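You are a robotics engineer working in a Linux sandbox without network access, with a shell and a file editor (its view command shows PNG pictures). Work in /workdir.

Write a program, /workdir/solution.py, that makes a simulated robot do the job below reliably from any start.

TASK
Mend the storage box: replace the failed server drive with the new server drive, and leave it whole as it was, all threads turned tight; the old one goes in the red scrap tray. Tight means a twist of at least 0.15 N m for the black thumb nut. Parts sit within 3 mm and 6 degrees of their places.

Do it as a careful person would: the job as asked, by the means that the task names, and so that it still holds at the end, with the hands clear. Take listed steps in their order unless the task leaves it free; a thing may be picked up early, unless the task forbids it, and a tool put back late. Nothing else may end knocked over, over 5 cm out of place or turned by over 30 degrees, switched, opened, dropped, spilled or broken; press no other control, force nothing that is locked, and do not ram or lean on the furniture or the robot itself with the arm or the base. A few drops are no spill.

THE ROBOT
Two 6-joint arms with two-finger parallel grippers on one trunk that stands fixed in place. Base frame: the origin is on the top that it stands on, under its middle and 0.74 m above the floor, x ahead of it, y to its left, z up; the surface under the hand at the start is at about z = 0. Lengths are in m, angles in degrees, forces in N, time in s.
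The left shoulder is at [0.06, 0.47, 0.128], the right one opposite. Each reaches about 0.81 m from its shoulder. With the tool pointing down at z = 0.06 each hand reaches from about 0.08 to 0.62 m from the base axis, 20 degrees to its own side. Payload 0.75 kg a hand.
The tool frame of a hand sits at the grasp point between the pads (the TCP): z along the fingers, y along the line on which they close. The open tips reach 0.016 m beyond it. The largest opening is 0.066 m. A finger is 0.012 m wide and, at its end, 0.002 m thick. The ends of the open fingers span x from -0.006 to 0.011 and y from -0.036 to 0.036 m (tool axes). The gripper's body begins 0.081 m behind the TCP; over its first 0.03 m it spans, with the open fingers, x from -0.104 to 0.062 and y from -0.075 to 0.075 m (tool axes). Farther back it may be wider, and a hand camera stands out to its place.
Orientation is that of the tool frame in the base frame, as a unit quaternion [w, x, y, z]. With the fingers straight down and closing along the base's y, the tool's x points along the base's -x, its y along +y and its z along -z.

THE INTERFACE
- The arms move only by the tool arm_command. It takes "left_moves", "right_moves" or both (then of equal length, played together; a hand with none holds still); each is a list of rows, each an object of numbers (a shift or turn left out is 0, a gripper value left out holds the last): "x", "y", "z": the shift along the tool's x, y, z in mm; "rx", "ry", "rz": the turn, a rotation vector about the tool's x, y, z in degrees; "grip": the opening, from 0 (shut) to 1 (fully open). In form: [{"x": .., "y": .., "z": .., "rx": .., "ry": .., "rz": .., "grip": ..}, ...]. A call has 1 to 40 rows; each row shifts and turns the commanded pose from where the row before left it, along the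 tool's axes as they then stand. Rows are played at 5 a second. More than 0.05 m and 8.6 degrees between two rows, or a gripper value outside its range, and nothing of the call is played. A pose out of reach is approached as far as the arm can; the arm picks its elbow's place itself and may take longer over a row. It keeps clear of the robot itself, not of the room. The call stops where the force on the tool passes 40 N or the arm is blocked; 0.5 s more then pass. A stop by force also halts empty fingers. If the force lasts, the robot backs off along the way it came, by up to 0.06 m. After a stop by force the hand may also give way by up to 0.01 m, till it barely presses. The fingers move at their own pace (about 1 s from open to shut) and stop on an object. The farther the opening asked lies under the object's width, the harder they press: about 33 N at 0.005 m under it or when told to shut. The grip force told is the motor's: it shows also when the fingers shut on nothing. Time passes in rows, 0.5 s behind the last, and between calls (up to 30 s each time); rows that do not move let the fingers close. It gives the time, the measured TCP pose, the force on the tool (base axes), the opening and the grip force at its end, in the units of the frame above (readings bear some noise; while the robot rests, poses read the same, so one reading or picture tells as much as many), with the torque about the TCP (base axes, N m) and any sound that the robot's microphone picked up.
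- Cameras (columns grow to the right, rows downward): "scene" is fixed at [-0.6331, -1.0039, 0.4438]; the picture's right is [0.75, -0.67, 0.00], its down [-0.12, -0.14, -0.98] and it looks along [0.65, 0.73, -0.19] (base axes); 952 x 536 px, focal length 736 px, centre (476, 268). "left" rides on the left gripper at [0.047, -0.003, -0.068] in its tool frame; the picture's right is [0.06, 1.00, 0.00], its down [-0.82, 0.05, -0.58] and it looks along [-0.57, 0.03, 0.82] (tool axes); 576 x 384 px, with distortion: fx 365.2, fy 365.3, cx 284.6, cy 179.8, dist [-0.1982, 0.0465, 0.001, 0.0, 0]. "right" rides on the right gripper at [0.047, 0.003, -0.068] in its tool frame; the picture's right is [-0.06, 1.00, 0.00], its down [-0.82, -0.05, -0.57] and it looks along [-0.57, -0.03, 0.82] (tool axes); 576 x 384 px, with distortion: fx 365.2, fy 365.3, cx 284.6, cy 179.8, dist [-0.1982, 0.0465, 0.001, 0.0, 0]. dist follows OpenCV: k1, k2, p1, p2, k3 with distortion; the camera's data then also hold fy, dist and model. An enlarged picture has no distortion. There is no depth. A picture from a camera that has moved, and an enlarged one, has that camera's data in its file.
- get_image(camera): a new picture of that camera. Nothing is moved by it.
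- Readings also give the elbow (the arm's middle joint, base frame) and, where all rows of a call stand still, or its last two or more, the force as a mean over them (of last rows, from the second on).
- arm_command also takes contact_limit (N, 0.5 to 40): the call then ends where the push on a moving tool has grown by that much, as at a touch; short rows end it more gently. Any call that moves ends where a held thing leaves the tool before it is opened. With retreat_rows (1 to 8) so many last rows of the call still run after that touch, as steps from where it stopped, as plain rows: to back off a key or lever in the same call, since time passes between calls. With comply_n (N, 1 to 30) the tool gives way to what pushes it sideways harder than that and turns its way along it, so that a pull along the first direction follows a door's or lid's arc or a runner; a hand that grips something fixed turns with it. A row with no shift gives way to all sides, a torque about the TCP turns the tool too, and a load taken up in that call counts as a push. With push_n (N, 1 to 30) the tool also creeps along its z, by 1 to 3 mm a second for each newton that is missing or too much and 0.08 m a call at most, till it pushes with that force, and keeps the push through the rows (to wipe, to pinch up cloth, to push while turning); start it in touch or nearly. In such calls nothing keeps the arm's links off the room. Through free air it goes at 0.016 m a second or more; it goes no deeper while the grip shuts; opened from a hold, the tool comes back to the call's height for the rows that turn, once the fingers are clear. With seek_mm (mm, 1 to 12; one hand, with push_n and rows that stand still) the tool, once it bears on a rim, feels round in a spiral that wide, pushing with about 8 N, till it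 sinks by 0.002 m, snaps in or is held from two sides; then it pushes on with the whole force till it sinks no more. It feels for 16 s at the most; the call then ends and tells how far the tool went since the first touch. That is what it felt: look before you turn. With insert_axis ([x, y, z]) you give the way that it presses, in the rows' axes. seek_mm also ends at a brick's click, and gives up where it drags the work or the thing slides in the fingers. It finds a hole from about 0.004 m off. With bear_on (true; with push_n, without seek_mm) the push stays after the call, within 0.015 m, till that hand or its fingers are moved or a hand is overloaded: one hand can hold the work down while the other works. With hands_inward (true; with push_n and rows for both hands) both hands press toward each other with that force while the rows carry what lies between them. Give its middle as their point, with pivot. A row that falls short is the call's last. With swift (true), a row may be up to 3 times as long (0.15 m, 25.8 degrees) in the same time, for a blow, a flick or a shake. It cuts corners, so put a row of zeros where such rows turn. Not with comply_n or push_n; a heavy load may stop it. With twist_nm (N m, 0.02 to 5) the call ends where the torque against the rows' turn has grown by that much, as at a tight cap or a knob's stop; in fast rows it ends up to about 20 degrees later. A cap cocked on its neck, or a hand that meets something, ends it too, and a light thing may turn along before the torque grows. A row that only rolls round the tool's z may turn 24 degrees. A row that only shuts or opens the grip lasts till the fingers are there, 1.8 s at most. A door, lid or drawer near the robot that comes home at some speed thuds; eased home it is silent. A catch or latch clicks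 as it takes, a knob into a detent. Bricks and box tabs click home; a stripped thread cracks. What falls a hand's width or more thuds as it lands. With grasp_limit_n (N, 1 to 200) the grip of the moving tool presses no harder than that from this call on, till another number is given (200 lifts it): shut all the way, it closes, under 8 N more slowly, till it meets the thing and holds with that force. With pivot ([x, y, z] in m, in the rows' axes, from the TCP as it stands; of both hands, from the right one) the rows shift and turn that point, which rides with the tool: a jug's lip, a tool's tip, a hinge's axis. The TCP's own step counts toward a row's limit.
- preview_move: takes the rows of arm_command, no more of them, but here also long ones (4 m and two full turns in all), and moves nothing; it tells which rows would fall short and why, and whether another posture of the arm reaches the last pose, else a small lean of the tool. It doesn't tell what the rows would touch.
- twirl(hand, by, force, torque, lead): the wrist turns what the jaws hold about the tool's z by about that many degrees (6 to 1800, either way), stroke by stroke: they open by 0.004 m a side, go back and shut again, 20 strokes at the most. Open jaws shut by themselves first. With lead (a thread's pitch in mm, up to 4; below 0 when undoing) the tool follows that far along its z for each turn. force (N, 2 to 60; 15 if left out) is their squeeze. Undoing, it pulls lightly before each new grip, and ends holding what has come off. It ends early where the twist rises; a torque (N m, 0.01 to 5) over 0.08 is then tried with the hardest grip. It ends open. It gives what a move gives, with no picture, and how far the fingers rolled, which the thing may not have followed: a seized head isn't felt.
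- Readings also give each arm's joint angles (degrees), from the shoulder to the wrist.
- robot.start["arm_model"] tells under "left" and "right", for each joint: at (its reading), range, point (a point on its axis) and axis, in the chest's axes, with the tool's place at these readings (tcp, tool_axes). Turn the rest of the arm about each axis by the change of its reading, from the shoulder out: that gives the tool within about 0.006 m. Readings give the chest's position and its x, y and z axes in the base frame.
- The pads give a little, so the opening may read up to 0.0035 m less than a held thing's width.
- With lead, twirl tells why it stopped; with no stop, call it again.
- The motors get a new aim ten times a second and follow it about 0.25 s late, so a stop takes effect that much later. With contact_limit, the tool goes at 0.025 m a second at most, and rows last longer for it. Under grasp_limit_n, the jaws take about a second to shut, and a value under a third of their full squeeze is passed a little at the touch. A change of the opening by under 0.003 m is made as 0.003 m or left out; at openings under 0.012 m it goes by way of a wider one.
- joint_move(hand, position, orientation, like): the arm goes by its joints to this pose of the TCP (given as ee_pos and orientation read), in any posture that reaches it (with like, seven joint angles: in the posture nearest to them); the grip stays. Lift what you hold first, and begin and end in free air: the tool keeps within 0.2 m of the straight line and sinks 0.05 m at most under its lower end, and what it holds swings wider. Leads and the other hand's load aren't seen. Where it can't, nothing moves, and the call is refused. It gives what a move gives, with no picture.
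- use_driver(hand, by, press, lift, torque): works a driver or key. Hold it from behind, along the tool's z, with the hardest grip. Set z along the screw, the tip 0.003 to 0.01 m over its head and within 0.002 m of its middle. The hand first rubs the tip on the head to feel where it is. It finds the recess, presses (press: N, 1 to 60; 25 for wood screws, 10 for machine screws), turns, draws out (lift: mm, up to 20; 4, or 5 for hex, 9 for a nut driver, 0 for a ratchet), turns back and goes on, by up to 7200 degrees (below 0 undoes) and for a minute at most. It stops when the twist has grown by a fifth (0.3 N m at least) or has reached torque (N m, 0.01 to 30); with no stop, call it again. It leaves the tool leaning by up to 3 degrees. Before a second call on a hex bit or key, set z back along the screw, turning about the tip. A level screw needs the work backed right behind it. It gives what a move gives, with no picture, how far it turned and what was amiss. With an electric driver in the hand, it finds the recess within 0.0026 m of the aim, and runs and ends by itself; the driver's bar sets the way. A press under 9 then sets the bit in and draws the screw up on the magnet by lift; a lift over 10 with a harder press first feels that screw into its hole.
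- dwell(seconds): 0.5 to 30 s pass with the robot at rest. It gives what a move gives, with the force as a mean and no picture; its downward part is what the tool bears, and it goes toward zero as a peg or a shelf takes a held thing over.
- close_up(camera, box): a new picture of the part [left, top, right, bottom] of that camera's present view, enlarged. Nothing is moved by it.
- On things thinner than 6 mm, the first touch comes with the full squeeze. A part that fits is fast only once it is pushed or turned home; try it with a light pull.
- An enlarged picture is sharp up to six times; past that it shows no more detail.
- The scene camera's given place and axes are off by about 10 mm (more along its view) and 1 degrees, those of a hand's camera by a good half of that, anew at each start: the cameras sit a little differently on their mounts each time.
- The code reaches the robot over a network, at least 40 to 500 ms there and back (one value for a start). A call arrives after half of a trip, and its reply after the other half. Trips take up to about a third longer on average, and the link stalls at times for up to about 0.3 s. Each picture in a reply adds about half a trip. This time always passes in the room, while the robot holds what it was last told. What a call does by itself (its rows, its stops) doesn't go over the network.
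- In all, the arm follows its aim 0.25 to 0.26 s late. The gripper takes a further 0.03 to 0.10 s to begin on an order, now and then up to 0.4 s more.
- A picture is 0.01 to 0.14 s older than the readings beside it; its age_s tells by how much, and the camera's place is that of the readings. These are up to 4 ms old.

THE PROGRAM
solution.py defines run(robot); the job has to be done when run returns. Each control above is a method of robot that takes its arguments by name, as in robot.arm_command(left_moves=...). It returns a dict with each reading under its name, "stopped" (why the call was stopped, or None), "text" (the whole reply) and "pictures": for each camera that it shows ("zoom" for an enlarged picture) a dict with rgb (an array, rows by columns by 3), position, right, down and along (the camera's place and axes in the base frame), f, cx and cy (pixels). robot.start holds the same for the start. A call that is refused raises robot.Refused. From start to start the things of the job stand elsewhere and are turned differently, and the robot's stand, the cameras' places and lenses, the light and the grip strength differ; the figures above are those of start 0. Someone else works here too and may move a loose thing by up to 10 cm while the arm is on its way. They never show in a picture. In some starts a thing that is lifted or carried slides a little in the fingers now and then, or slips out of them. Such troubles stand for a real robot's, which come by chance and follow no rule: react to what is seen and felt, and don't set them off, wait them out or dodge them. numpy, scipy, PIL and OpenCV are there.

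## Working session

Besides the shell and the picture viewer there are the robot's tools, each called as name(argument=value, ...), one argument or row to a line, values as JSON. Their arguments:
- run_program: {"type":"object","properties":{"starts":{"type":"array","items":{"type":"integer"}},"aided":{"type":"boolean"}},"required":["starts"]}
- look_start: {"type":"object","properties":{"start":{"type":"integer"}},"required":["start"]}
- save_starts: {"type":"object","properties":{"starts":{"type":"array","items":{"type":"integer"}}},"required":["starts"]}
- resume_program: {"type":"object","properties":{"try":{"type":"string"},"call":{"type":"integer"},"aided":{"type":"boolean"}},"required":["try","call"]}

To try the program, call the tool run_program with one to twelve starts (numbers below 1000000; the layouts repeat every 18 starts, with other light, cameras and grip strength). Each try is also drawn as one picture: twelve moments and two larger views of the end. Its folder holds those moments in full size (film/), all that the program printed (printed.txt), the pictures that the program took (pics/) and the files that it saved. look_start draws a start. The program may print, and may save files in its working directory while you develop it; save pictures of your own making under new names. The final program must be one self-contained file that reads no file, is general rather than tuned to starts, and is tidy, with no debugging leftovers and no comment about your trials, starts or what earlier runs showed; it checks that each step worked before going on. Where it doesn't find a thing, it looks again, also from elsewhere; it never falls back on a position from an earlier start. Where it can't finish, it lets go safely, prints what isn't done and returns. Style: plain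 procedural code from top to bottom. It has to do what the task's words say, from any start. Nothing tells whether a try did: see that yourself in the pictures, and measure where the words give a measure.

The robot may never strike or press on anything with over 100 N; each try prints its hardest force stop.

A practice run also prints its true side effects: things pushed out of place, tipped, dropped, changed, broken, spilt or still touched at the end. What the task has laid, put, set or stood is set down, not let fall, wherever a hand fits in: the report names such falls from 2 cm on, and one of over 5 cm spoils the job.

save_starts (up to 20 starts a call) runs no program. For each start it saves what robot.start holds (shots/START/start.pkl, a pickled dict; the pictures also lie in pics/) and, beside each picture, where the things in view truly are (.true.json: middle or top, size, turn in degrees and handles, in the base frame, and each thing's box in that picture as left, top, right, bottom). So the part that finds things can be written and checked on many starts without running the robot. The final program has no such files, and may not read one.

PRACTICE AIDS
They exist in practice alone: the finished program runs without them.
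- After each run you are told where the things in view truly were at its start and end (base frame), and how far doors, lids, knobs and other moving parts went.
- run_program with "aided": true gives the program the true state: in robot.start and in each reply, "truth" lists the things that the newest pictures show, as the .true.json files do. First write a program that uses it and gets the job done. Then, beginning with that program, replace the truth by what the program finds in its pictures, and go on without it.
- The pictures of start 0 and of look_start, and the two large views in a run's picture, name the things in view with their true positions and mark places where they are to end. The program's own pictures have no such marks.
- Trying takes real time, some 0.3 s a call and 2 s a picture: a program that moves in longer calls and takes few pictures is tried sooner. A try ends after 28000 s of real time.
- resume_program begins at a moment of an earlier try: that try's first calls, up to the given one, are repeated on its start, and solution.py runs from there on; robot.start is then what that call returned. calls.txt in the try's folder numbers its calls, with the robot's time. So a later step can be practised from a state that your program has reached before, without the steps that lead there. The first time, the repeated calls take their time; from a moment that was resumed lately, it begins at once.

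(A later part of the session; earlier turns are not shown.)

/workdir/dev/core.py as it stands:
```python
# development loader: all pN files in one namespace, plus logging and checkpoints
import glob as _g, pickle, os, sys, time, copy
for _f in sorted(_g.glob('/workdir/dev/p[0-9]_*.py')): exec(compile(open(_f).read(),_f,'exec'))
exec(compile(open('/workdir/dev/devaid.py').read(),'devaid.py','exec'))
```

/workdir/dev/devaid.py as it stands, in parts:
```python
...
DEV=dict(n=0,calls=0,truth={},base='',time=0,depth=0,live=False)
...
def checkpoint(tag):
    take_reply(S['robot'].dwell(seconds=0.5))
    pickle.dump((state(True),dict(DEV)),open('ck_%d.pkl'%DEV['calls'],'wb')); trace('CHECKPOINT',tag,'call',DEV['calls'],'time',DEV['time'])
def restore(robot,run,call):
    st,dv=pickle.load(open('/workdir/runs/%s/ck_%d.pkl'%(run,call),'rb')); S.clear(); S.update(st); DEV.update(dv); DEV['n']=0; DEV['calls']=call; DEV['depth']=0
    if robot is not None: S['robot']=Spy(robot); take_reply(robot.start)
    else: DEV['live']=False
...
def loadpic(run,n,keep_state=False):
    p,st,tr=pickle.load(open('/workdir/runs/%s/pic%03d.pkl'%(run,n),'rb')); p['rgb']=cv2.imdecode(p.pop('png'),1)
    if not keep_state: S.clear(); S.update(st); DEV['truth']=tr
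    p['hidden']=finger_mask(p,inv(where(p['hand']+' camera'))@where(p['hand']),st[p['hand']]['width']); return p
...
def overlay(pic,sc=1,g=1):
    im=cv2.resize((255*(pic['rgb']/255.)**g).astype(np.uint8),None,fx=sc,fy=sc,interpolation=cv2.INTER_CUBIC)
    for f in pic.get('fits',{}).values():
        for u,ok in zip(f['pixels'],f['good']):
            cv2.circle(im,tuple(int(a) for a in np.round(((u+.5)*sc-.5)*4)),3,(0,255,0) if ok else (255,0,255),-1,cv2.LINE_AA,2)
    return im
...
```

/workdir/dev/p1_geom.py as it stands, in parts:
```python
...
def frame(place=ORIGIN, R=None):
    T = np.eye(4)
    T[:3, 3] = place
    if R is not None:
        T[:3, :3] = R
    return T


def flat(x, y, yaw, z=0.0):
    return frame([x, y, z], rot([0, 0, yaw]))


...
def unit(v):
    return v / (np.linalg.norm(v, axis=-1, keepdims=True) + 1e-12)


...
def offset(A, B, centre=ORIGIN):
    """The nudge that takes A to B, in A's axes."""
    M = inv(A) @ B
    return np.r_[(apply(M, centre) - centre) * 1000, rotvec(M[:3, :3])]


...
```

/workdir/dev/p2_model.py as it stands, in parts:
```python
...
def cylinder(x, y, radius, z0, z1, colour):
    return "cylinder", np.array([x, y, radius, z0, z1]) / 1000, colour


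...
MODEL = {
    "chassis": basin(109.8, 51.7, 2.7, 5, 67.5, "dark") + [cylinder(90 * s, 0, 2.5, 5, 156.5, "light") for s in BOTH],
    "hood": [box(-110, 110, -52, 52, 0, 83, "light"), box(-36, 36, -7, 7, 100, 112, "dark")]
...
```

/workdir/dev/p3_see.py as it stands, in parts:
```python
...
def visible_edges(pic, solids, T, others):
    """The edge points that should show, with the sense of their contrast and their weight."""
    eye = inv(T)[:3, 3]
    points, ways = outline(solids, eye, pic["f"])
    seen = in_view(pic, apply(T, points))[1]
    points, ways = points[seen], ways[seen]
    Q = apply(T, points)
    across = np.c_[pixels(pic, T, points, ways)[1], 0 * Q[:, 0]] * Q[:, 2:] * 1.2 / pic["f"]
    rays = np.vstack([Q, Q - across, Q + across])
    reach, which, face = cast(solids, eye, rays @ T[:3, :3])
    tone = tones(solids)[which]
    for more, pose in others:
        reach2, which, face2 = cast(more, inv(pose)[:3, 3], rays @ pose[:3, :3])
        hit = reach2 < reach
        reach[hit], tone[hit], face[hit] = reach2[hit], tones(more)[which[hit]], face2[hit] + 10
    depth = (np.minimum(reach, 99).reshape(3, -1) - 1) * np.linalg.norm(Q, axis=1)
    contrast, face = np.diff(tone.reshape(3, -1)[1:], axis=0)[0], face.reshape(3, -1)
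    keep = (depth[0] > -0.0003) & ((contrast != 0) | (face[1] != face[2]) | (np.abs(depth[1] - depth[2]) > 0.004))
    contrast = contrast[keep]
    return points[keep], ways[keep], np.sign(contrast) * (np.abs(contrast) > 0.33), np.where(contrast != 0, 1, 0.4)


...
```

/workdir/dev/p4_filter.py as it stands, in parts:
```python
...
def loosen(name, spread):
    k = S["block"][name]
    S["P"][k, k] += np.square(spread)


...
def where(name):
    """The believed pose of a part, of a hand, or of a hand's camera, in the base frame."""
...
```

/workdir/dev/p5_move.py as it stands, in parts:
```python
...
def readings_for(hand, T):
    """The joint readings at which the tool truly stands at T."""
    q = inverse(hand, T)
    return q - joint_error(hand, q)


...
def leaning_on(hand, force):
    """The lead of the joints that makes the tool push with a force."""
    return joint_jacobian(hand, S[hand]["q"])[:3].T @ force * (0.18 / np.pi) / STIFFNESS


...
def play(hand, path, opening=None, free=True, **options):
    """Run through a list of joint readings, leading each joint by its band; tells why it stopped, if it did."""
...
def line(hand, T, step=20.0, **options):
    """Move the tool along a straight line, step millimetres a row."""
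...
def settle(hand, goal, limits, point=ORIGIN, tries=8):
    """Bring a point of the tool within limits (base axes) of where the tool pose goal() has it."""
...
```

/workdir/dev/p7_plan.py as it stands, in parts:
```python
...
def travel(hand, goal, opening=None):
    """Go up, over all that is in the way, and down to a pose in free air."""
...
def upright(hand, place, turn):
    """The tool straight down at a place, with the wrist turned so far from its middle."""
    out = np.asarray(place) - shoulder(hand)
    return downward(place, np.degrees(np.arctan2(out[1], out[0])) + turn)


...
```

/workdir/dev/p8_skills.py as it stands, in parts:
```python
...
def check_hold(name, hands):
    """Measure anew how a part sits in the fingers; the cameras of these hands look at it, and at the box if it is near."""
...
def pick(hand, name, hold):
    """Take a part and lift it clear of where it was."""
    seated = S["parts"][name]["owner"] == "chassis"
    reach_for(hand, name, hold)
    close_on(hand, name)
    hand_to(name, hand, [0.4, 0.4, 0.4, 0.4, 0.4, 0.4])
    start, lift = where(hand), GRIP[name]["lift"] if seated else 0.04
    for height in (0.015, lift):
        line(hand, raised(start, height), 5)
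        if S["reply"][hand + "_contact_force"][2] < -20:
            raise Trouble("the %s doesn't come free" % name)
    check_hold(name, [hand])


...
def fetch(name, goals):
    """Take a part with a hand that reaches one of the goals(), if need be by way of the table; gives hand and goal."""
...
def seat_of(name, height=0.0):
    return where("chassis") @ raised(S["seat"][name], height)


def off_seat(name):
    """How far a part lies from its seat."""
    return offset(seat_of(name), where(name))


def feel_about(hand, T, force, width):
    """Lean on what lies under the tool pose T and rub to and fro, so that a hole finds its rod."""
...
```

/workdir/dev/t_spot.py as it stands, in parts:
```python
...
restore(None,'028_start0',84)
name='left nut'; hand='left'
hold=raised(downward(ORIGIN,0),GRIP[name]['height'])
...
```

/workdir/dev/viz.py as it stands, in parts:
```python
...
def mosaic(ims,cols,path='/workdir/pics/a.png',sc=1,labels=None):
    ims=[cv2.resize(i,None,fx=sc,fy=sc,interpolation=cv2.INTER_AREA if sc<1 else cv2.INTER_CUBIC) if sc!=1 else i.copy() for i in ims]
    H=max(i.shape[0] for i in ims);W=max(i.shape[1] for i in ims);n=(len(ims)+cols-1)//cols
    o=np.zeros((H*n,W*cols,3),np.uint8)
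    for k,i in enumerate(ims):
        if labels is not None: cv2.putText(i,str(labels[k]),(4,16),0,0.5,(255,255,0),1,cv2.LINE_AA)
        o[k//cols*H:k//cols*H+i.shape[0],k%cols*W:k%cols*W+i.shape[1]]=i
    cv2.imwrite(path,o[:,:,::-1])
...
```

View /workdir/runs/030_start0/film.png

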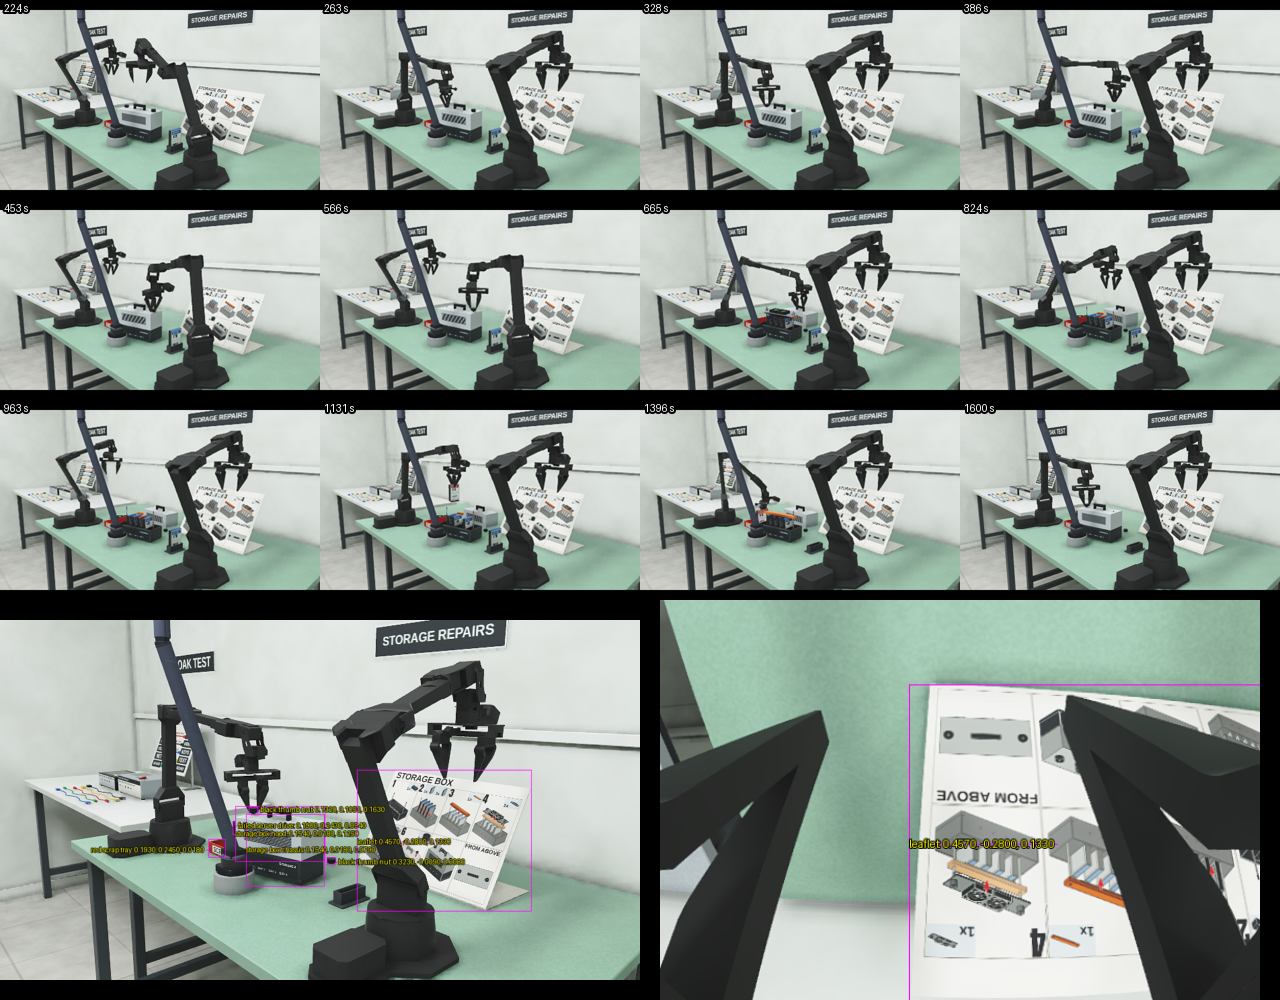

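```bash
cd /workdir; cat runs/024_start0/solution.py | tail -40; tail -50 runs/024_start0/printed.txt; cat > solution.py <<'E'
import sys; sys.path.insert(0,'/workdir/dev')
from core import *
def run(robot):
    restore(robot,'030_start0',660)
    name='left nut'
    hand, _ = fetch(name, lambda: [seat_of(name) @ flat(0, 0, yaw) for yaw in range(0, 360, 60)])
    def over(height):
        T = upright(hand, seat_of(name, 0.006 + height)[:3, 3], STROKE / 2)
        return frame(-T[:3, :3] @ (inv(where(hand)) @ where(name))[:3, 3]) @ T
    travel(hand, over(0.02))
    check_hold(name, [hand])
    checkpoint('hover')
    def rep(t): print(t,off_seat(name)[:3],S['reply'][hand+'_contact_force'],S['reply'][hand+'_torque'],S[hand]['width'],S['reply']['stopped'] and 'STOP')
    for k in range(5):
        line(hand, over(0.004), 5)
        settle(hand, lambda: over(0.003), [0.6, 0.6, 1.5, 0.6, 0.6, 6], tries=6); rep('settled')
        try:
            if k%2==0:
                for z in (0.001,-0.0005): play(hand,[readings_for(hand,over(z))],free=False); rep(z)
                play(hand,[readings_for(hand,over(-0.0005))+leaning_on(hand,[0,0,-3])],free=False); rep('lean')
            feel_about(hand, over(-0.0005), 3, 0.001); rep('felt')
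        except Trouble as e:
            rep('trouble'); print(S['reply']['text'][-700:])
        line(hand,over(0.01),3,free=False); rep('up')
E
```

```text
import sys; sys.path.insert(0,'/workdir/dev')
from x1 import *
def wiggle(h,T,F,A):
    out=unit((T[:3,3]-shoulder(h))*[1,1,0]); side=np.cross([0,0,1],out); lean=leaning_on(h,[0,0,-F])
    path=[readings_for(h,T),readings_for(h,T)+lean]
    for k in range(1,33):
        t=k/32; u=A*min(1,k/8)*np.sin(k*np.pi/2); v=A*np.interp(t,[0,.25,.75,1],[0,1,-1,0])
        path.append(readings_for(h,frame((u*out+v*side)/1000)@T)+lean)
    play(h,path,free=False)
def run(robot):
    restore(robot,'014_start0',168)
    h='left'; n='left nut'; s=1
    loosen(n,[3,3,0,0,0,0])
    c=where(n)[:3,3]; T=downward(c+[0,0,0.0195],-10+150); print(inverse(h,T))
    swing(h,raised(T,0.2),0.04)
    take(h,n,inv(where(n))@T,0.04,0.02); line(h,raised(where(h),0.2))
    rod=lambda:apply(where('chassis'),[-0.09,0,0.157])
    def P(z,dx=0,dy=0):
        T=downward(ORIGIN,-63+150); T[:3,3]=rod()+np.array([dx,dy,z])/1000-apply(T@inv(where(h))@where(n),ORIGIN); return T
    def rep(t): print(t,(where(n)[:3,3]-rod())*1000,force(h),S['reply'][h+'_torque'],S[h]['width'],'q5 %.1f'%S[h]['q'][5])
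    swing(h,P(40)); line(h,P(12)); p=picture(h); see(p,n); see(p,'chassis',('hood',))
    o='right'; T=aim(o,rod(),95,40,0.26,-0.2); print(margin(o,T),T[:3,3]); swing(o,T); p=picture(o); see(p,'chassis',('hood',)); p=zoom_on(o,rod(),45); see(p,'chassis',('hood',)); see(p,n)
    checkpoint('nut hover')
    for dx,dy in ((0,0),(1.5,0),(0,2.5),(0,0)):
        print('---',dx,dy)
        line(h,P(4,dx,dy),5,free=False); settle(h,lambda:P(3,dx,dy),[.6,.6,1.5,.5,.5,3],tries=6); rep('hover')
        play(h,[readings_for(h,P(0,dx,dy)),readings_for(h,P(0,dx,dy))+leaning_on(h,[0,0,-3])],free=False); rep('down'); zoom_on(o,rod(),30)
        wiggle(h,P(0,dx,dy),3,2); rep('felt'); zoom_on(o,rod(),30)
    for k in range(2):
        roll(h,150); rep('turned'); zoom_on(o,rod(),30)
    a=where(h); line(h,raised(a,0.004),free=False); rep('pull'); line(h,a,free=False); rep('back')
    print_truth(); checkpoint('nut started')
[  9.46   4.49 128.11  -0.    47.4  149.46]
take left nut 23.235540485007647 23.235540485007647
   pic 1 left left nut score 0.76 n 68 [ 0.79 -1.6  -0.63  0.02  0.04 -0.  ] 
   pic 2 left left nut score 0.66 n 89 [ 0.14  0.08 -0.24 -0.02  0.04  0.01] 
width 0.0212 [-0.11 -0.08  0.19 -0.01  0.06  0.04]
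   pic 3 left left nut score 0.52 n 37 [-0.26 -0.41  0.2  -0.02 -0.08  0.  ] REJECTED
 lift 0.010 [ 1.1   0.04 -0.12  0.02  0.04  0.02] [-0.5  0.3 -1. ] 0.0212
 lift 0.020 [ 1.07 -0.2   2.17 -0.08 -0.28  0.14] [-1.6  0.8  0.8] 0.0212
   pic 4 left left nut score 0.42 n 30 [-0.53 -0.14 -0.24 -0.13 -0.16  0.01] REJECTED
   pic 5 left left nut score 0.47 n 34 [-0.72 -0.15 -0.34 -0.14 -0.26  0.01] REJECTED
   pic 5 left chassis score 1.00 n 60 [-0.66  0.11 -0.15 -0.    0.12 -0.06] 
28.921376921403166 [ 0.15 -0.05  0.25]
   pic 6 right chassis score 0.89 n 195 [ 0.38  0.23  0.2   0.22 -0.08 -0.02] 
   pic 7 right chassis score 0.81 n 253 [ 0.42 -0.73  0.57  0.07 -0.33 -0.32] 
   pic 7 right left nut score 0.37 n 71 [-0.39 -0.18 -0.44  0.03 -0.11  0.02] REJECTED
CHECKPOINT nut hover call 188 time 424.1
--- 0 0
hover [0.19 0.62 2.69] [ 0.2 -0.8 -1.1] [-0.08, -0.1, 0.05] 0.0212 q5 163.4
down [ 0.47 -0.05 -0.99] [-0.5  0.8 -0.7] [-0.06, -0.06, 0.05] 0.0212 q5 163.5
felt [ 0.55 -0.03 -0.99] [ 0.3 -1.1  0.5] [-0.1, 0.0, -0.04] 0.0212 q5 163.7
--- 1.5 0
hover [1.22 0.55 3.52] [ 0.2 -2.4  1. ] [0.01, 0.04, -0.04] 0.0212 q5 163.5
down [ 0.34  0.58 -1.11] [-2.3  2.1 -1.9] [-0.15, 0.07, -0.01] 0.0212 q5 163.3
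felt [ 0.78  0.4  -1.11] [ 0.9 -1.1  3.1] [0.04, 0.0, -0.05] 0.0212 q5 163.2
--- 0 2.5
hover [-0.48  2.18  3.5 ] [ 0.2 -2.8  0.1] [0.07, 0.04, 0.03] 0.0212 q5 163.6
down [ 0.29  0.87 -0.35] [ 1.  -4.1  3.7] [-0.09, 0.07, -0.01] 0.0212 q5 163.3
felt [ 0.2   0.93 -0.33] [ 1.1 -2.9  0.9] [-0.09, -0.08, -0.06] 0.0212 q5 163.4
--- 0 0
hover [-0.48  0.27  2.  ] [ 0.2 -2.3  0. ] [0.04, 0.03, 0.03] 0.0212 q5 163.5
down [ 0.36 -0.18 -0.45] [ 0.3 -1.9  2.6] [-0.04, -0.04, 0.02] 0.0212 q5 163.5
felt [ 0.1  -0.03 -0.47] [0.6 0.3 1.8] [-0.16, 0.04, -0.03] 0.0212 q5 163.7
turned [-1.    0.28 -1.16] [-0.9  1.8 -0.9] [-0.27, -0.16, 0.07] 0.0212 q5 14.0
turned [-0.02  0.86 -1.67] [0.9 0.1 1.2] [-0.33, 0.15, 0.09] 0.0212 q5 -135.6
pull [-0.04  0.84 -1.66] [ 0.7 -3.9 -9.2] [-0.32, 0.14, -0.01] 0.0212 q5 -136.2
back [-0.07  0.85 -1.68] [-0.6 -2.7  2.7] [0.11, 0.01, 0.02] 0.0212 q5 -136.2
   T {'name': 'storage box chassis', 'centre': [0.154, 0.018, 0.079], 'size': [0.22, 0.104, 0.157], 'yaw': -76.0, 'tilt': 0, 'foot_top_z': [0.0, 0.157]}
   T {'name': 'fan bridge', 'centre': [0.153, 0.019, 0.139], 'size': [0.2, 0.052, 0.018], 'yaw': -76.0, 'tilt': 0, 'foot_top_z': [0.13, 0.148]}
   T {'name': 'storage box hood', 'centre': [0.153, 0.019, 0.125], 'size': [0.22, 0.104, 0.112], 'yaw': -76.0, 'tilt': 0, 'foot_top_z': [0.069, 0.181]}
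   T {'name': 'new server drive', 'centre': [0.158, -0.245, 0.054], 'size': [0.015, 0.07, 0.1], 'yaw': -90.0, 'tilt': 0, 'foot_top_z': [0.004, 0.104]}
   T {'name': 'black thumb nut', 'centre': [0.132, 0.106, 0.163], 'size': [0.024, 0.024, 0.015], 'yaw': 36.0, 'tilt': 0, 'foot_top_z': [0.155, 0.17]}
   T {'name': 'black thumb nut', 'centre': [0.256, -0.38, 0.008], 'size': [0.024, 0.024, 0.015], 'yaw': -64.0, 'tilt': 0, 'foot_top_z': [0.0, 0.015]}
   T {'name': 'red scrap tray', 'centre': [0.193, 0.245, 0.018], 'size': [0.14, 0.17, 0.035], 'yaw': -90.0, 'tilt': 0, 'foot_top_z': [0.0, 0.035]}
   T {'name': 'leaflet', 'centre': [0.457, -0.28, 0.133], 'size': [0.42, 0.193, 0.265], 'yaw': -93.0, 'tilt': 0, 'foot_top_z': [0.0, 0.265]}
CHECKPOINT nut started call 219 time 487.6
```

resume_program(
  try="030_start0",
  call=660,
  aided=true,
)

```text
start 0: the program ran to its end; ended at 1689 s after 66 calls; force stops 0; side effects: wj nas nut0 is still touched; picture: runs/031_start0/film.png
truly, at the start (base frame, m): storage box chassis middle [0.154, 0.017, 0.079], turned -76.0 degrees; storage box hood middle [0.154, 0.017, 0.125], turned -76.0 degrees; new server drive middle [0.158, -0.245, 0.054], turned -90.0 degrees; black thumb nut middle [0.132, 0.105, 0.158], turned -76.0 degrees; black thumb nut middle [0.176, -0.07, 0.158], turned -76.0 degrees; red scrap tray middle [0.193, 0.245, 0.018], turned -90.0 degrees; leaflet middle [0.457, -0.28, 0.133], turned -93.0 degrees
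truly, at the end (base frame, m): storage box chassis middle [0.154, 0.018, 0.079], turned -75.0 degrees; orange clamp bar middle [0.286, 0.046, 0.007], turned -72.0 degrees; fan bridge middle [0.304, 0.39, 0.009], turned -30.0 degrees; storage box hood middle [0.426, 0.15, 0.056], turned -91.0 degrees; server drive middle [0.14, 0.07, 0.066], turned -75.0 degrees; server drive middle [0.149, 0.035, 0.066], turned -75.0 degrees; new server drive middle [0.158, 0.001, 0.066], turned -75.0 degrees; server drive middle [0.168, -0.034, 0.066], turned -75.0 degrees; black thumb nut middle [0.13, 0.106, 0.176], turned 95.0 degrees; black thumb nut middle [0.37, -0.026, 0.011], turned -97.0 degrees; failed server drive middle [0.187, 0.244, 0.054], turned -89.0 degrees; red scrap tray middle [0.193, 0.245, 0.018], turned -90.0 degrees; leaflet middle [0.457, -0.28, 0.133], turned -93.0 degrees
settled [0.6 0.4 8.7] [-0.3, -0.5, 0.4] [0.05, 0.07, 0.0] 0.0215 None
0.001 [0.8 0.2 6.2] [1.0, -1.8, -0.2] [-0.01, -0.01, 0.02] 0.0215 None
-0.0005 [ 2.4 -0.   6.7] [0.5, -1.7, 0.9] [0.05, 0.03, 0.02] 0.0215 None
lean [1.8 0.4 4.1] [-0.1, -1.3, 1.1] [-0.05, -0.05, 0.0] 0.0213 None
felt [1.7 0.3 4.1] [1.6, -4.5, 0.7] [0.2, 0.2, -0.02] 0.0212 None
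up [ 0.7  0.6 15.8] [-0.4, -1.8, -0.1] [0.08, -0.01, 0.03] 0.0212 None
settled [0.4 0.4 9. ] [-0.5, -0.5, -0.8] [-0.1, 0.01, -0.03] 0.0212 None
felt [0.6 0.8 4.1] [0.3, -1.9, -0.9] [-0.09, -0.04, -0.01] 0.0212 None
up [ 0.1  1.1 16.9] [-0.1, 2.7, -1.2] [-0.11, 0.05, 0.01] 0.0212 None
settled [0.1 0.2 8.8] [0.1, -1.2, -0.9] [-0.07, 0.05, -0.07] 0.0212 None
0.001 [-1.1 -0.1  6.5] [-0.1, 1.4, -1.2] [-0.01, -0.05, 0.04] 0.0212 None
-0.0005 [0.3 0.5 4.9] [1.1, -2.1, -0.6] [0.06, -0.03, -0.03] 0.0212 None
lean [0.5 0.8 4. ] [0.4, -2.6, -1.8] [-0.06, 0.01, -0.07] 0.0212 None
felt [0.4 0.8 4. ] [0.9, -2.7, 1.0] [-0.1, -0.1, -0.05] 0.0212 None
up [-0.3  0.2 16.1] [0.8, -1.1, -0.4] [0.07, -0.01, 0.03] 0.0212 None
settled [-0.5  0.4  9.2] [0.2, -0.4, -0.4] [0.1, -0.05, 0.0] 0.0212 None
felt [0.6 0.7 3.8] [-0.1, 1.2, -3.8] [-0.14, -0.05, 0.0] 0.0212 None
up [-0.7  0.  17. ] [-0.7, 2.7, -1.5] [-0.07, 0.0, -0.01] 0.0212 None
settled [ 0.6  0.1 10. ] [0.4, -3.7, 0.8] [0.06, 0.06, 0.0] 0.0212 None
0.001 [-0.5  0.3  6.9] [-0.1, -0.6, -0.9] [-0.03, 0.01, 0.01] 0.0212 None
-0.0005 [-0.1  0.4  5.9] [0.5, -4.5, 0.5] [0.04, -0.04, 0.02] 0.0212 None
lean [0.1 0.6 3.8] [0.6, -1.7, -4.5] [-0.24, -0.04, 0.01] 0.0212 None
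felt [-0.3  0.4  3.8] [0.2, -0.7, -1.6] [-0.12, 0.0, 0.04] 0.0212 None
up [-0.7 -0.1 16.3] [0.0, 1.1, 0.2] [0.06, -0.04, -0.03] 0.0212 None
```

View /workdir/runs/031_start0/film.png

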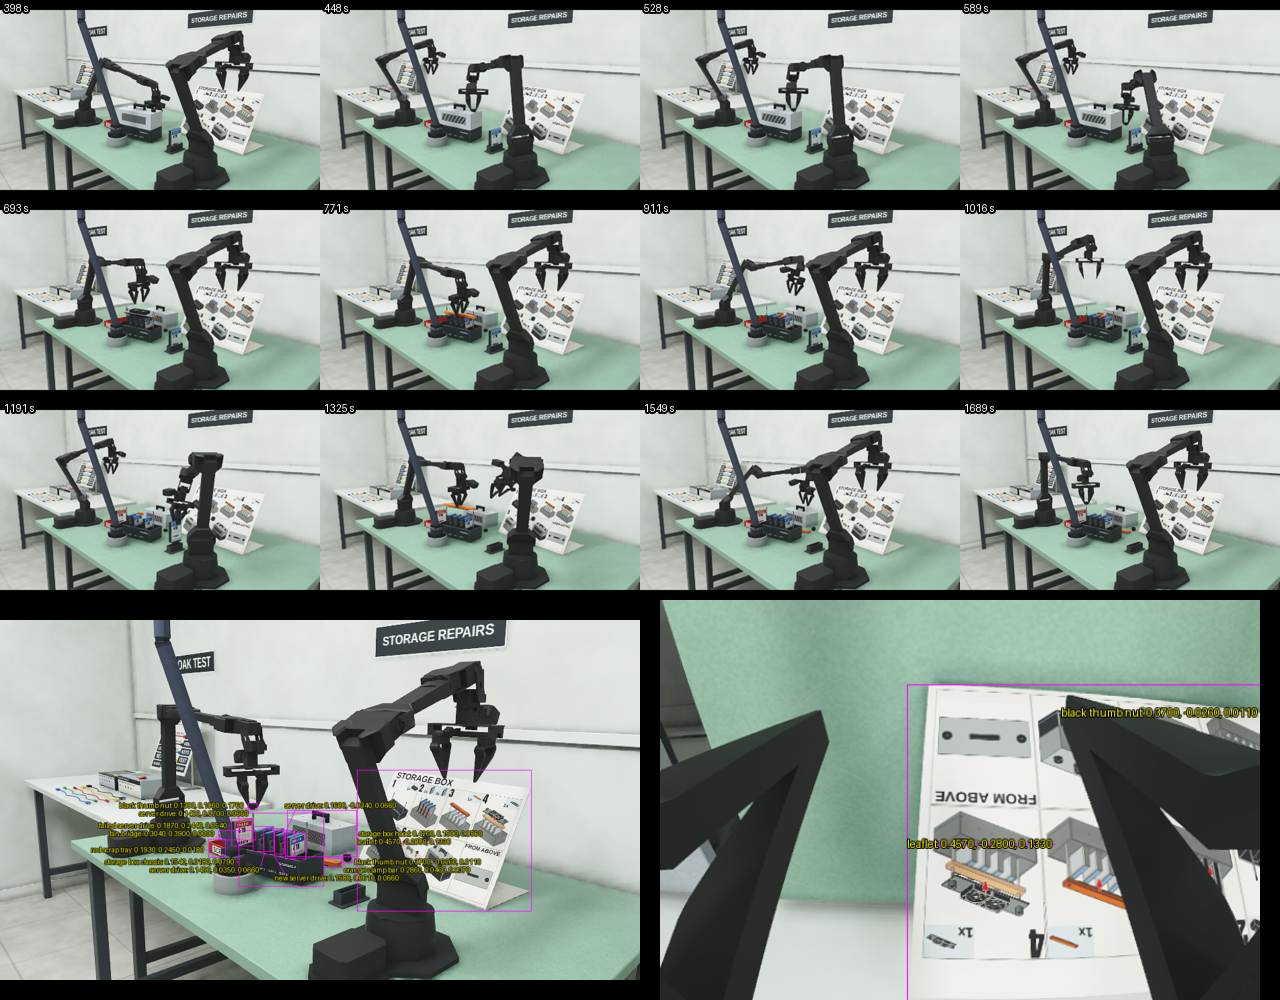

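```bash
cd /workdir && diff <(head -660 runs/030_start0/calls.txt) <(head -660 runs/031_start0/calls.txt) | head -20; head -5 runs/031_start0/calls.txt; ls runs/031_start0/film; head -30 runs/031_start0/trace.txt
```

```text
368,375c368,375
< 368 843.6 s arm_command
< 369 843.9 s get_image
< 370 848.9 s arm_command
< 371 853.3 s arm_command
< 372 858.3 s arm_command
< 373 862.5 s arm_command
< 374 862.8 s get_image
< 375 867.6 s arm_command
---
> 368 843.5 s arm_command
> 369 843.8 s get_image
> 370 848.8 s arm_command
> 371 853.2 s arm_command
> 372 858.2 s arm_command
> 373 862.4 s arm_command
> 374 862.7 s get_image
> 375 867.5 s arm_command
382,660c382,660
< 382 893.1 s arm_command
1 1.3 s arm_command
2 5.7 s arm_command
3 7.0 s arm_command
4 7.3 s get_image
5 8.9 s arm_command
00_398s.png
01_448s.png
02_528s.png
03_589s.png
04_693s.png
05_771s.png
06_911s.png
07_1016s.png
08_1191s.png
09_1325s.png
10_1549s.png
11_1689s.png
 > fetch left nut . #660
  = choose_grasp left nut (309 70 -0 y-0 t0) -> left (0 0 20 y180 t0) (135 107 151 y-16 t0)  #660
  > locate left nut left #660
   = travel right (260 -460 320 y-177 t0) -> None [-0.3  2.7 -0.6] F[3.  1.3 1.9] w65.9 #662
   = travel left (376 49 157 y-20 t5) -> None [ 0.2 -0.1  0.1] F[ 4.  -3.9  2.1] w66.0 #664
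   pic 1 l left nut 0.73 n37 [ 2.9  2.5 -0.1  0.  -0.   0. ] 
  = choose_grasp left nut (311 72 -0 y-0 t0) -> left (0 0 20 y180 t0) (135 107 151 y-16 t0)  #665
  > pick left left nut (0 0 20 y180 t0) #665
   > reach_for left left nut (0 0 20 y180 t0) #665
     = line left (311 72 69 y180 t0) -> None [0.1 0.2 1.1] F[-1.4  2.1 -1.2] w40.0 #668
    = travel left (311 72 69 y180 t0) -> None [0.1 0.2 1.1] F[-1.4  2.1 -1.2] w40.0 #668
    pic 2 l left nut 0.86 n73 [ 1.4 -1.2  0.4 -0.1 -0.  -0. ] 
    = line left (312 71 42 y180 t0) -> None [ 1.7 -1.5 -1.5] F[ 1.2 -3.1 -0.3] w40.0 #670
    = settle left . -> 0.9052 [ 0.9  0.  -1.3  0.1  0.1 -0. ] #671
    pic 3 l left nut 0.81 n88 [ 0.7  0.2 -0.  -0.  -0.  -0. ] 
    = line left (313 72 20 y180 t0) -> None [0.5 0.1 1.9] F[ 2.6 -3.7  0.7] w39.9 #673
    = settle left . -> 0.9557 [ 0.2  1.   0.2 -0.1  0.2 -0.1] #678
    pic 4 l left nut 0.71 n93 [ 0.2  0.1  0.  -0.  -0.1 -0. ] 
   = close_on left left nut -> None F[-0.2 -0.2  0.8] w21.5 #680
   = line left (313 73 35 y180 t0) -> None [ 0.9 -1.   0.3] F[ 0.8 -2.2 -0.9] w21.5 #681
   = line left (313 73 60 y180 t0) -> None [-1.5  2.8  0.3] F[-2.7  3.4 -0.8] w21.5 #682
    pic 5 l left nut 0.75 n54 [ 0.6  0.9 -0.7 -0.  -0.5 -0. ] 
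   = check_hold left nut . -> None off seat [  74.5  163.8 -110.9    0.3   -0.3   75.4] #683
  = line left (311 75 228 y180 t0) -> None [ 0.3  0.8 -3.1] F[ 0.8  0.  -0.8] w21.5 #684
  = line left (135 106 198 y-108 t0) -> None [-2.4  0.8 -3.5] F[-0.5  1.6 -2.1] w21.5 #687
 = travel left (135 106 198 y-108 t0) -> None [-2.4  0.8 -3.5] F[-0.5  1.6 -2.1] w21.5 #687
  pic 6 l left nut 0.70 n51 [ 0.1  0.1 -0.2  0.   0.   0. ] 
  pic 6 l chassis 0.18 n11 [-0.1 -1.4 -0.2 -0.2  0.   0. ] REJECTED
 = check_hold left nut . -> None off seat [ -1.8  -2.1  22.4   2.   -0.1 146.9] #688
 CHECKPOINT hover call 689 time 1595.7
```

```bash
cd /workdir; cat dev/sh.py; python3 - <<'E'
import cv2,numpy as np
ims=[cv2.imread('/workdir/runs/030_start0/fit%03d.jpg'%n) for n in (14,29,31,32)]
ims=[cv2.resize((255*(i/255.)**0.7).astype(np.uint8),None,fx=1.4,fy=1.4,interpolation=cv2.INTER_CUBIC) for i in ims]
cv2.imwrite('/workdir/pics/a.png',np.vstack([np.hstack(ims[:2]),np.hstack(ims[2:])]))
E
```

```text
# usage: sh.py run n1,n2,... [cols] [scale] [gamma]   (fit overlays if n has an f suffix)
import sys
from core import *
from viz import mosaic
run=sys.argv[1]; L=sys.argv[2].split(','); cols=int(sys.argv[3]) if len(sys.argv)>3 else 3; sc=float(sys.argv[4]) if len(sys.argv)>4 else 1; g=float(sys.argv[5]) if len(sys.argv)>5 else 1
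ims=[]
for n in L:
    if n.endswith('f'): im=cv2.imread('/workdir/runs/%s/fit%03d.jpg'%(run,int(n[:-1])))[:,:,::-1]
    elif n.endswith('m'): im=cv2.imread(sorted(__import__('glob').glob('/workdir/runs/%s/film/*'%run))[int(n[:-1])])[:,:,::-1]; im=cv2.resize(im,(576,int(576*im.shape[0]/im.shape[1])))
    else: im=loadpic(run,int(n))['rgb']
    ims.append((255*(im/255.)**g).astype(np.uint8))
mosaic(ims,cols,sc=sc,labels=L)
```

View /workdir/pics/a.png

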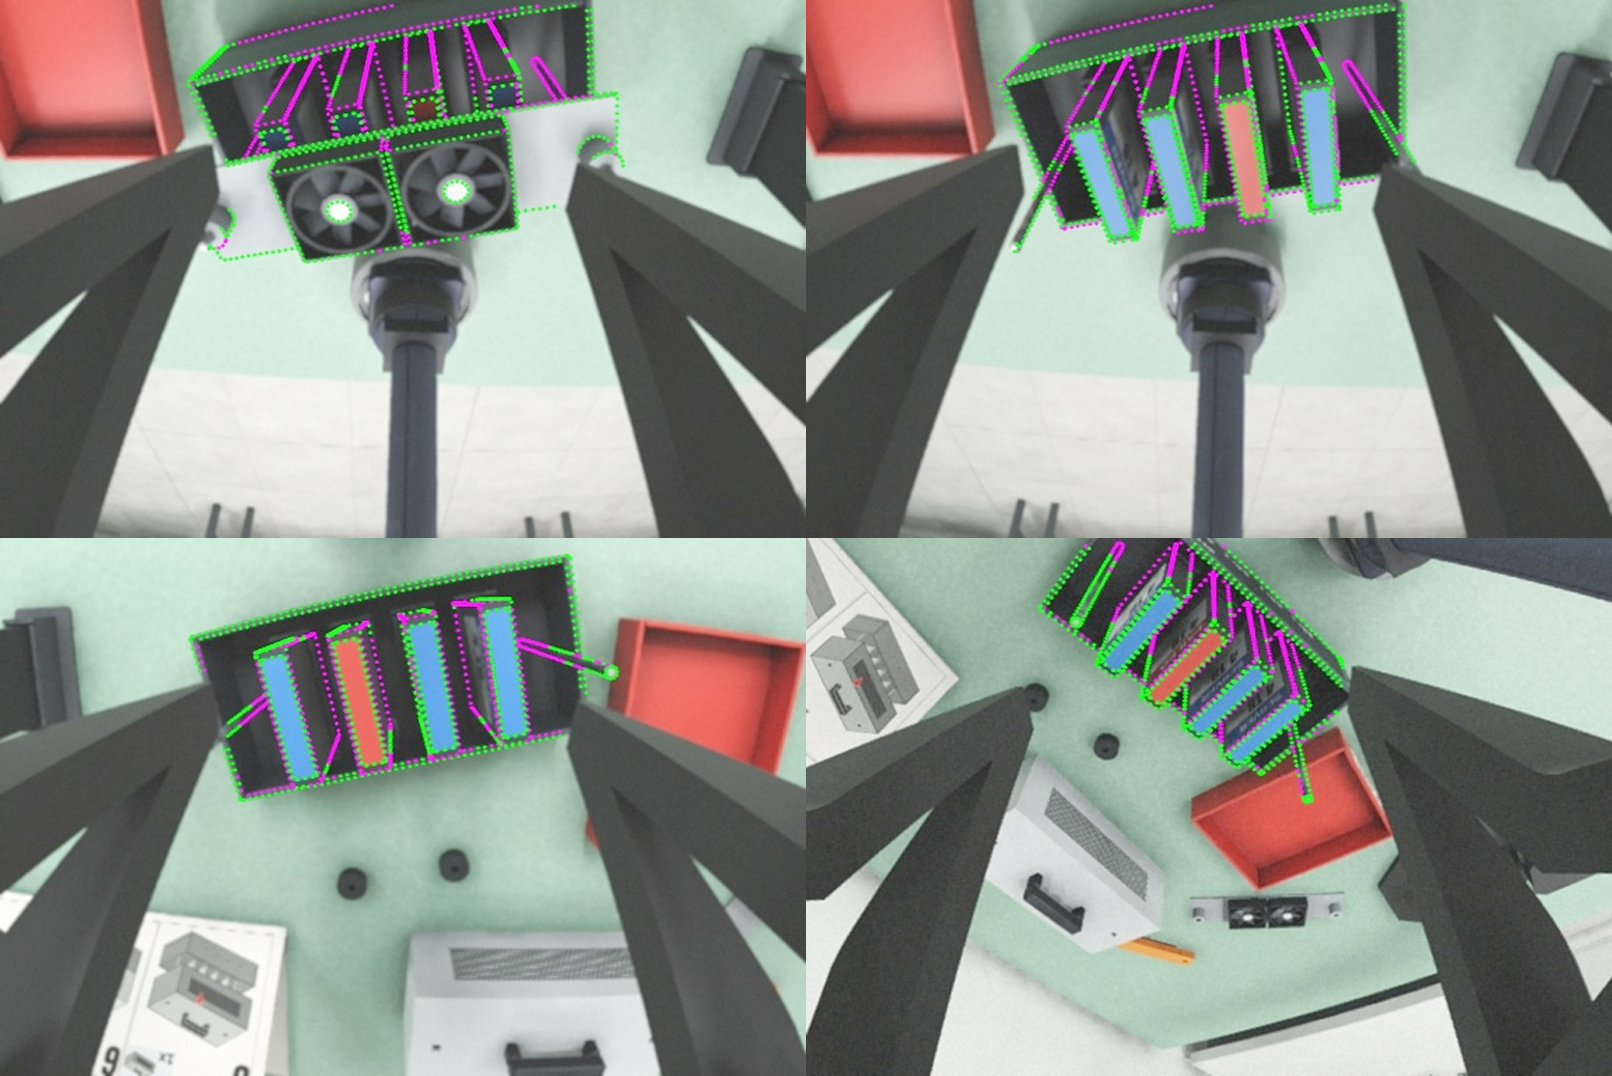

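```bash
cd /workdir && cat > dev/t_score.py <<'E'
import sys; sys.path.insert(0,'/workdir/dev')
from core import *
import core
core.trace=lambda *a:None
run=sys.argv[1]; name=sys.argv[2]
def variants():
    yield 'old'
    MODEL['chassis']=[box(-109.8,109.8,-51.7,51.7,0,67.5,'dark')]+[cylinder(90*s,0,2.5,67.5,156.5,'light') for s in BOTH]
    yield 'block'
    MODEL['chassis']=[box(-109.8,109.8,-51.7,51.7,0,67.5,'dark')]+[cylinder(90*s,0,2.5,67.5,156.5,'grey') for s in BOTH]
    yield 'block grey'
for v in variants():
    out=[]
    for n in map(int,sys.argv[3].split(',')):
        p=loadpic(run,n); loosen('chassis',[2,2,0,0,0,1]); T=where('chassis'); see(p,name,0); f=DEV['last']
        out.append('%d: %.2f n%d %s'%(n,f['score'],f['count'],offset(T,where('chassis'))[:2]))
    print(v,' | '.join(out))
E
python3 dev/t_score.py 030_start0 chassis 14,15,16,22,29,30,31,32,33,62,75,76,86,103
```

```text
old 14: 0.49 n453 [0.4 0.2] | 15: 0.78 n568 [0.5 0.5] | 16: 0.86 n329 [-0.2  0.2] | 22: 0.73 n795 [-0.4 -0.4] | 29: 0.61 n803 [-2.1 -0.5] | 30: 0.64 n876 [-1.8 -1.4] | 31: 0.62 n723 [-0.9 -0.2] | 32: 0.56 n654 [-1.9 -1.1] | 33: 0.83 n782 [-0.5 -0.8] | 62: 0.82 n892 [0.4 0.6] | 75: 0.73 n438 [ 1.2 -1.9] | 76: 0.93 n680 [-0.4  0.1] | 86: 0.93 n666 [-3.   1.1] | 103: 0.89 n402 [-0.8 -0.8]
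block 14: 0.61 n388 [0.4 0.2] | 15: 0.83 n515 [0.5 0.6] | 16: 0.85 n293 [-0.2  0.2] | 22: 0.81 n682 [-0.4 -0.6] | 29: 0.70 n677 [-1.9 -0.3] | 30: 0.76 n808 [-2.  -1.2] | 31: 0.69 n593 [-0.7  0.1] | 32: 0.70 n602 [-1.9 -1.2] | 33: 0.88 n733 [-0.5 -0.9] | 62: 0.87 n885 [0.4 0.5] | 75: 0.78 n386 [ 0.7 -0.8] | 76: 0.93 n663 [-0.4  0.1] | 86: 0.94 n538 [-2.4  1.4] | 103: 0.90 n378 [-0.6 -0.8]
block grey 14: 0.61 n388 [0.4 0.2] | 15: 0.83 n521 [0.5 0.6] | 16: 0.86 n297 [-0.2  0.2] | 22: 0.83 n699 [-0.4 -0.6] | 29: 0.70 n677 [-1.9 -0.3] | 30: 0.76 n808 [-2.  -1.2] | 31: 0.69 n593 [-0.7  0.1] | 32: 0.71 n608 [-1.8 -1.1] | 33: 0.89 n741 [-0.5 -0.9] | 62: 0.88 n894 [0.4 0.5] | 75: 0.78 n386 [ 0.7 -0.8] | 76: 0.93 n663 [-0.4  0.1] | 86: 0.95 n532 [-2.5  1.4] | 103: 0.94 n390 [-0.6 -0.8]
```

```bash
cd /workdir && sed -i 's/"chassis": basin(109.8, 51.7, 2.7, 5, 67.5, "dark") + \[cylinder(90 \* s, 0, 2.5, 5, 156.5, "light") for s in BOTH\],/"chassis": [box(-109.8, 109.8, -51.7, 51.7, 0, 67.5, "dark")] + [cylinder(90 * s, 0, 2.5, 67.5, 156.5, "grey") for s in BOTH],/' dev/p2_model.py && grep -n '"chassis"' dev/p2_model.py && cat > dev/t_fit.py <<'E'
import sys; sys.path.insert(0,'/workdir/dev')
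from core import *
from viz import mosaic
run=sys.argv[1]; name=sys.argv[2]; ims=[]; L=sys.argv[3].split(',')
for n in map(int,L):
    p=loadpic(run,n); loosen(name,[2,2,0,0,0,1]); see(p,name,0); ims.append(overlay(p,2,0.7)[:int(sys.argv[4]) if len(sys.argv)>4 else None])
mosaic(ims,2,sc=0.7,labels=L)
E
python3 dev/t_fit.py 030_start0 chassis 14,29,31,32 560
```

```text
61:    "chassis": [box(-109.8, 109.8, -51.7, 51.7, 0, 67.5, "dark")] + [cylinder(90 * s, 0, 2.5, 67.5, 156.5, "grey") for s in BOTH],
pic 14 l chassis 0.61 n388 [ 0.5143 -0.0483 -0.569  -0.4956 -0.1382 -0.0184] 
pic 29 l chassis 0.70 n677 [-1.25   -0.226  -0.057  -0.0345 -0.414   0.2527] 
pic 31 l chassis 0.69 n593 [-0.0623  0.0844 -0.2034 -0.0627 -0.2295  0.1561] 
pic 32 r chassis 0.71 n608 [-1.2742 -0.9247 -2.3335  0.361  -0.3624 -0.056 ] 
```

View /workdir/pics/a.png

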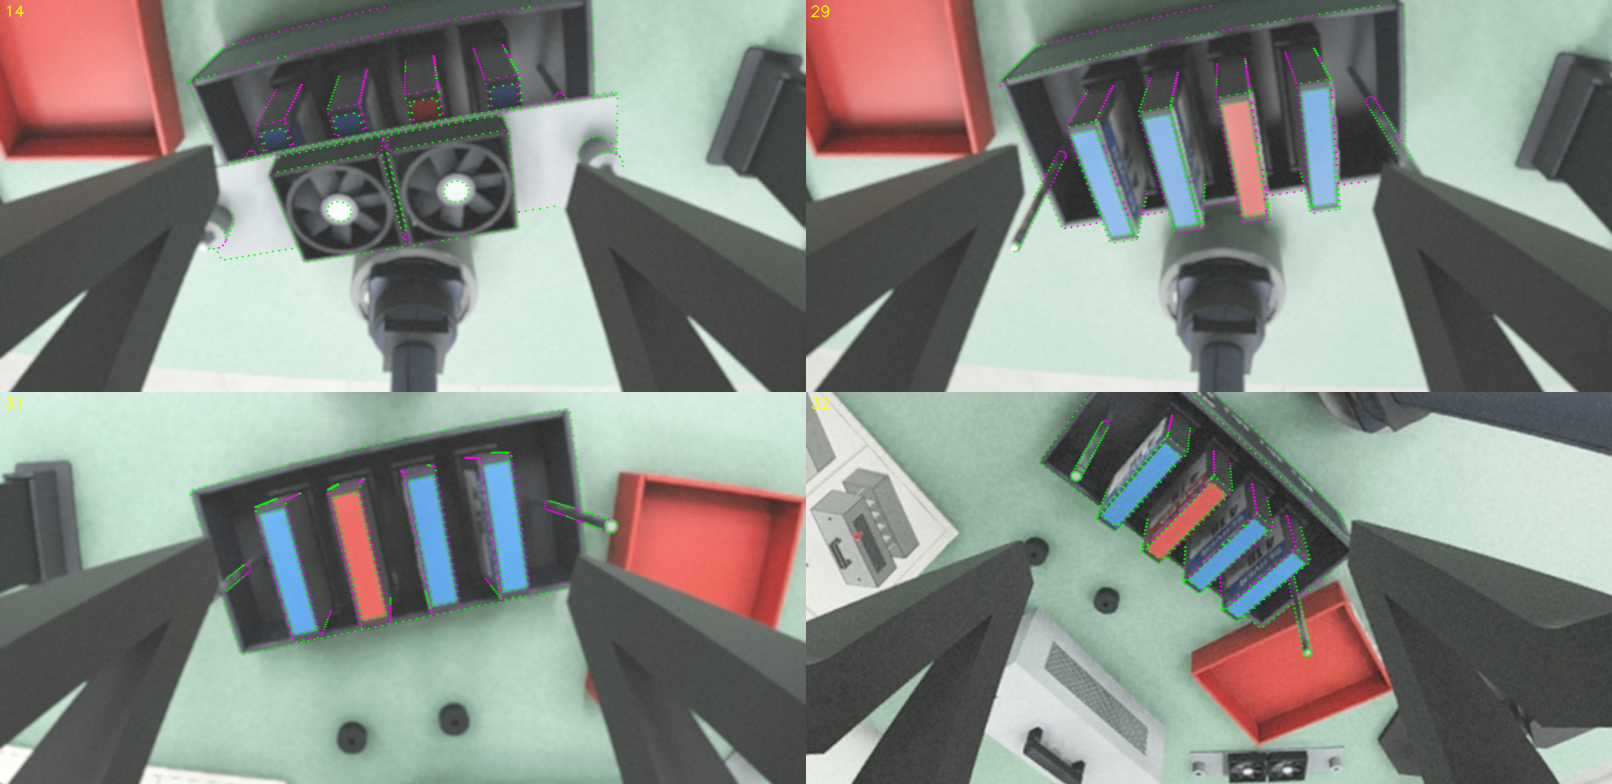

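```bash
cd /workdir && python3 - <<'E'
p='dev/p3_see.py'; s=open(p).read()
s=s.replace('''    contrast = contrast[keep]
    return points[keep], ways[keep], np.sign(contrast) * (np.abs(contrast) > 0.33), np.where(contrast != 0, 1, 0.4)
''','''    weight = np.where(contrast != 0, 1, 0.3) * np.linalg.norm(np.cross(ways, unit(points - eye)), axis=1)
    return points[keep], ways[keep], (np.sign(contrast) * (np.abs(contrast) > 0.33))[keep], weight[keep]
''')
open(p,'w').write(s)
p='dev/t_score.py'; s=open(p).read()
a=s.index("    MODEL['chassis']"); b=s.index('for v in')
open(p,'w').write(s[:a]+s[b:])
E
python3 dev/t_score.py 030_start0 chassis 14,15,16,22,29,30,31,32,33,62,75,76,86,103;  python3 dev/t_fit.py 030_start0 hood 11,12,113,114,115,117 
```

```text
old 14: 0.65 n313 [0.4 0.3] | 15: 0.82 n371 [0.5 0.5] | 16: 0.88 n246 [-0.2  0.2] | 22: 0.84 n546 [-0.4 -0.6] | 29: 0.74 n538 [-1.8 -0.2] | 30: 0.82 n666 [-2.1 -1.1] | 31: 0.75 n504 [-0.6 -0. ] | 32: 0.74 n493 [-1.9 -1.2] | 33: 0.90 n616 [-0.6 -0.8] | 62: 0.90 n790 [0.4 0.5] | 75: 0.78 n267 [ 0.7 -0.8] | 76: 0.94 n545 [-0.3  0.1] | 86: 0.95 n451 [-2.4  1.4] | 103: 0.94 n309 [-0.6 -0.8]
pic 11 l hood 0.75 n115 [-0.8653 -0.573   0.1449  0.3891 -0.1482  0.2096] 
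pic 12 l hood 0.78 n119 [-0.0549 -0.0166  0.0485 -0.0008 -0.0158  0.0456] 
pic 113 l hood 0.74 n155 [ 0.6393  0.1421 -0.118   0.1744  0.0048 -0.0245] 
pic 114 l hood 0.75 n114 [ 0.0437  0.4093  0.0532  0.2293 -0.0771  0.0079] 
pic 115 l hood 0.57 n83 [-8.4957  0.6759  0.0648  0.0095  0.6027 -0.0128] 
pic 117 l hood 0.58 n84 [-2.3502 -0.0506 -2.0727 -0.216   0.0115 -0.0547] 
```

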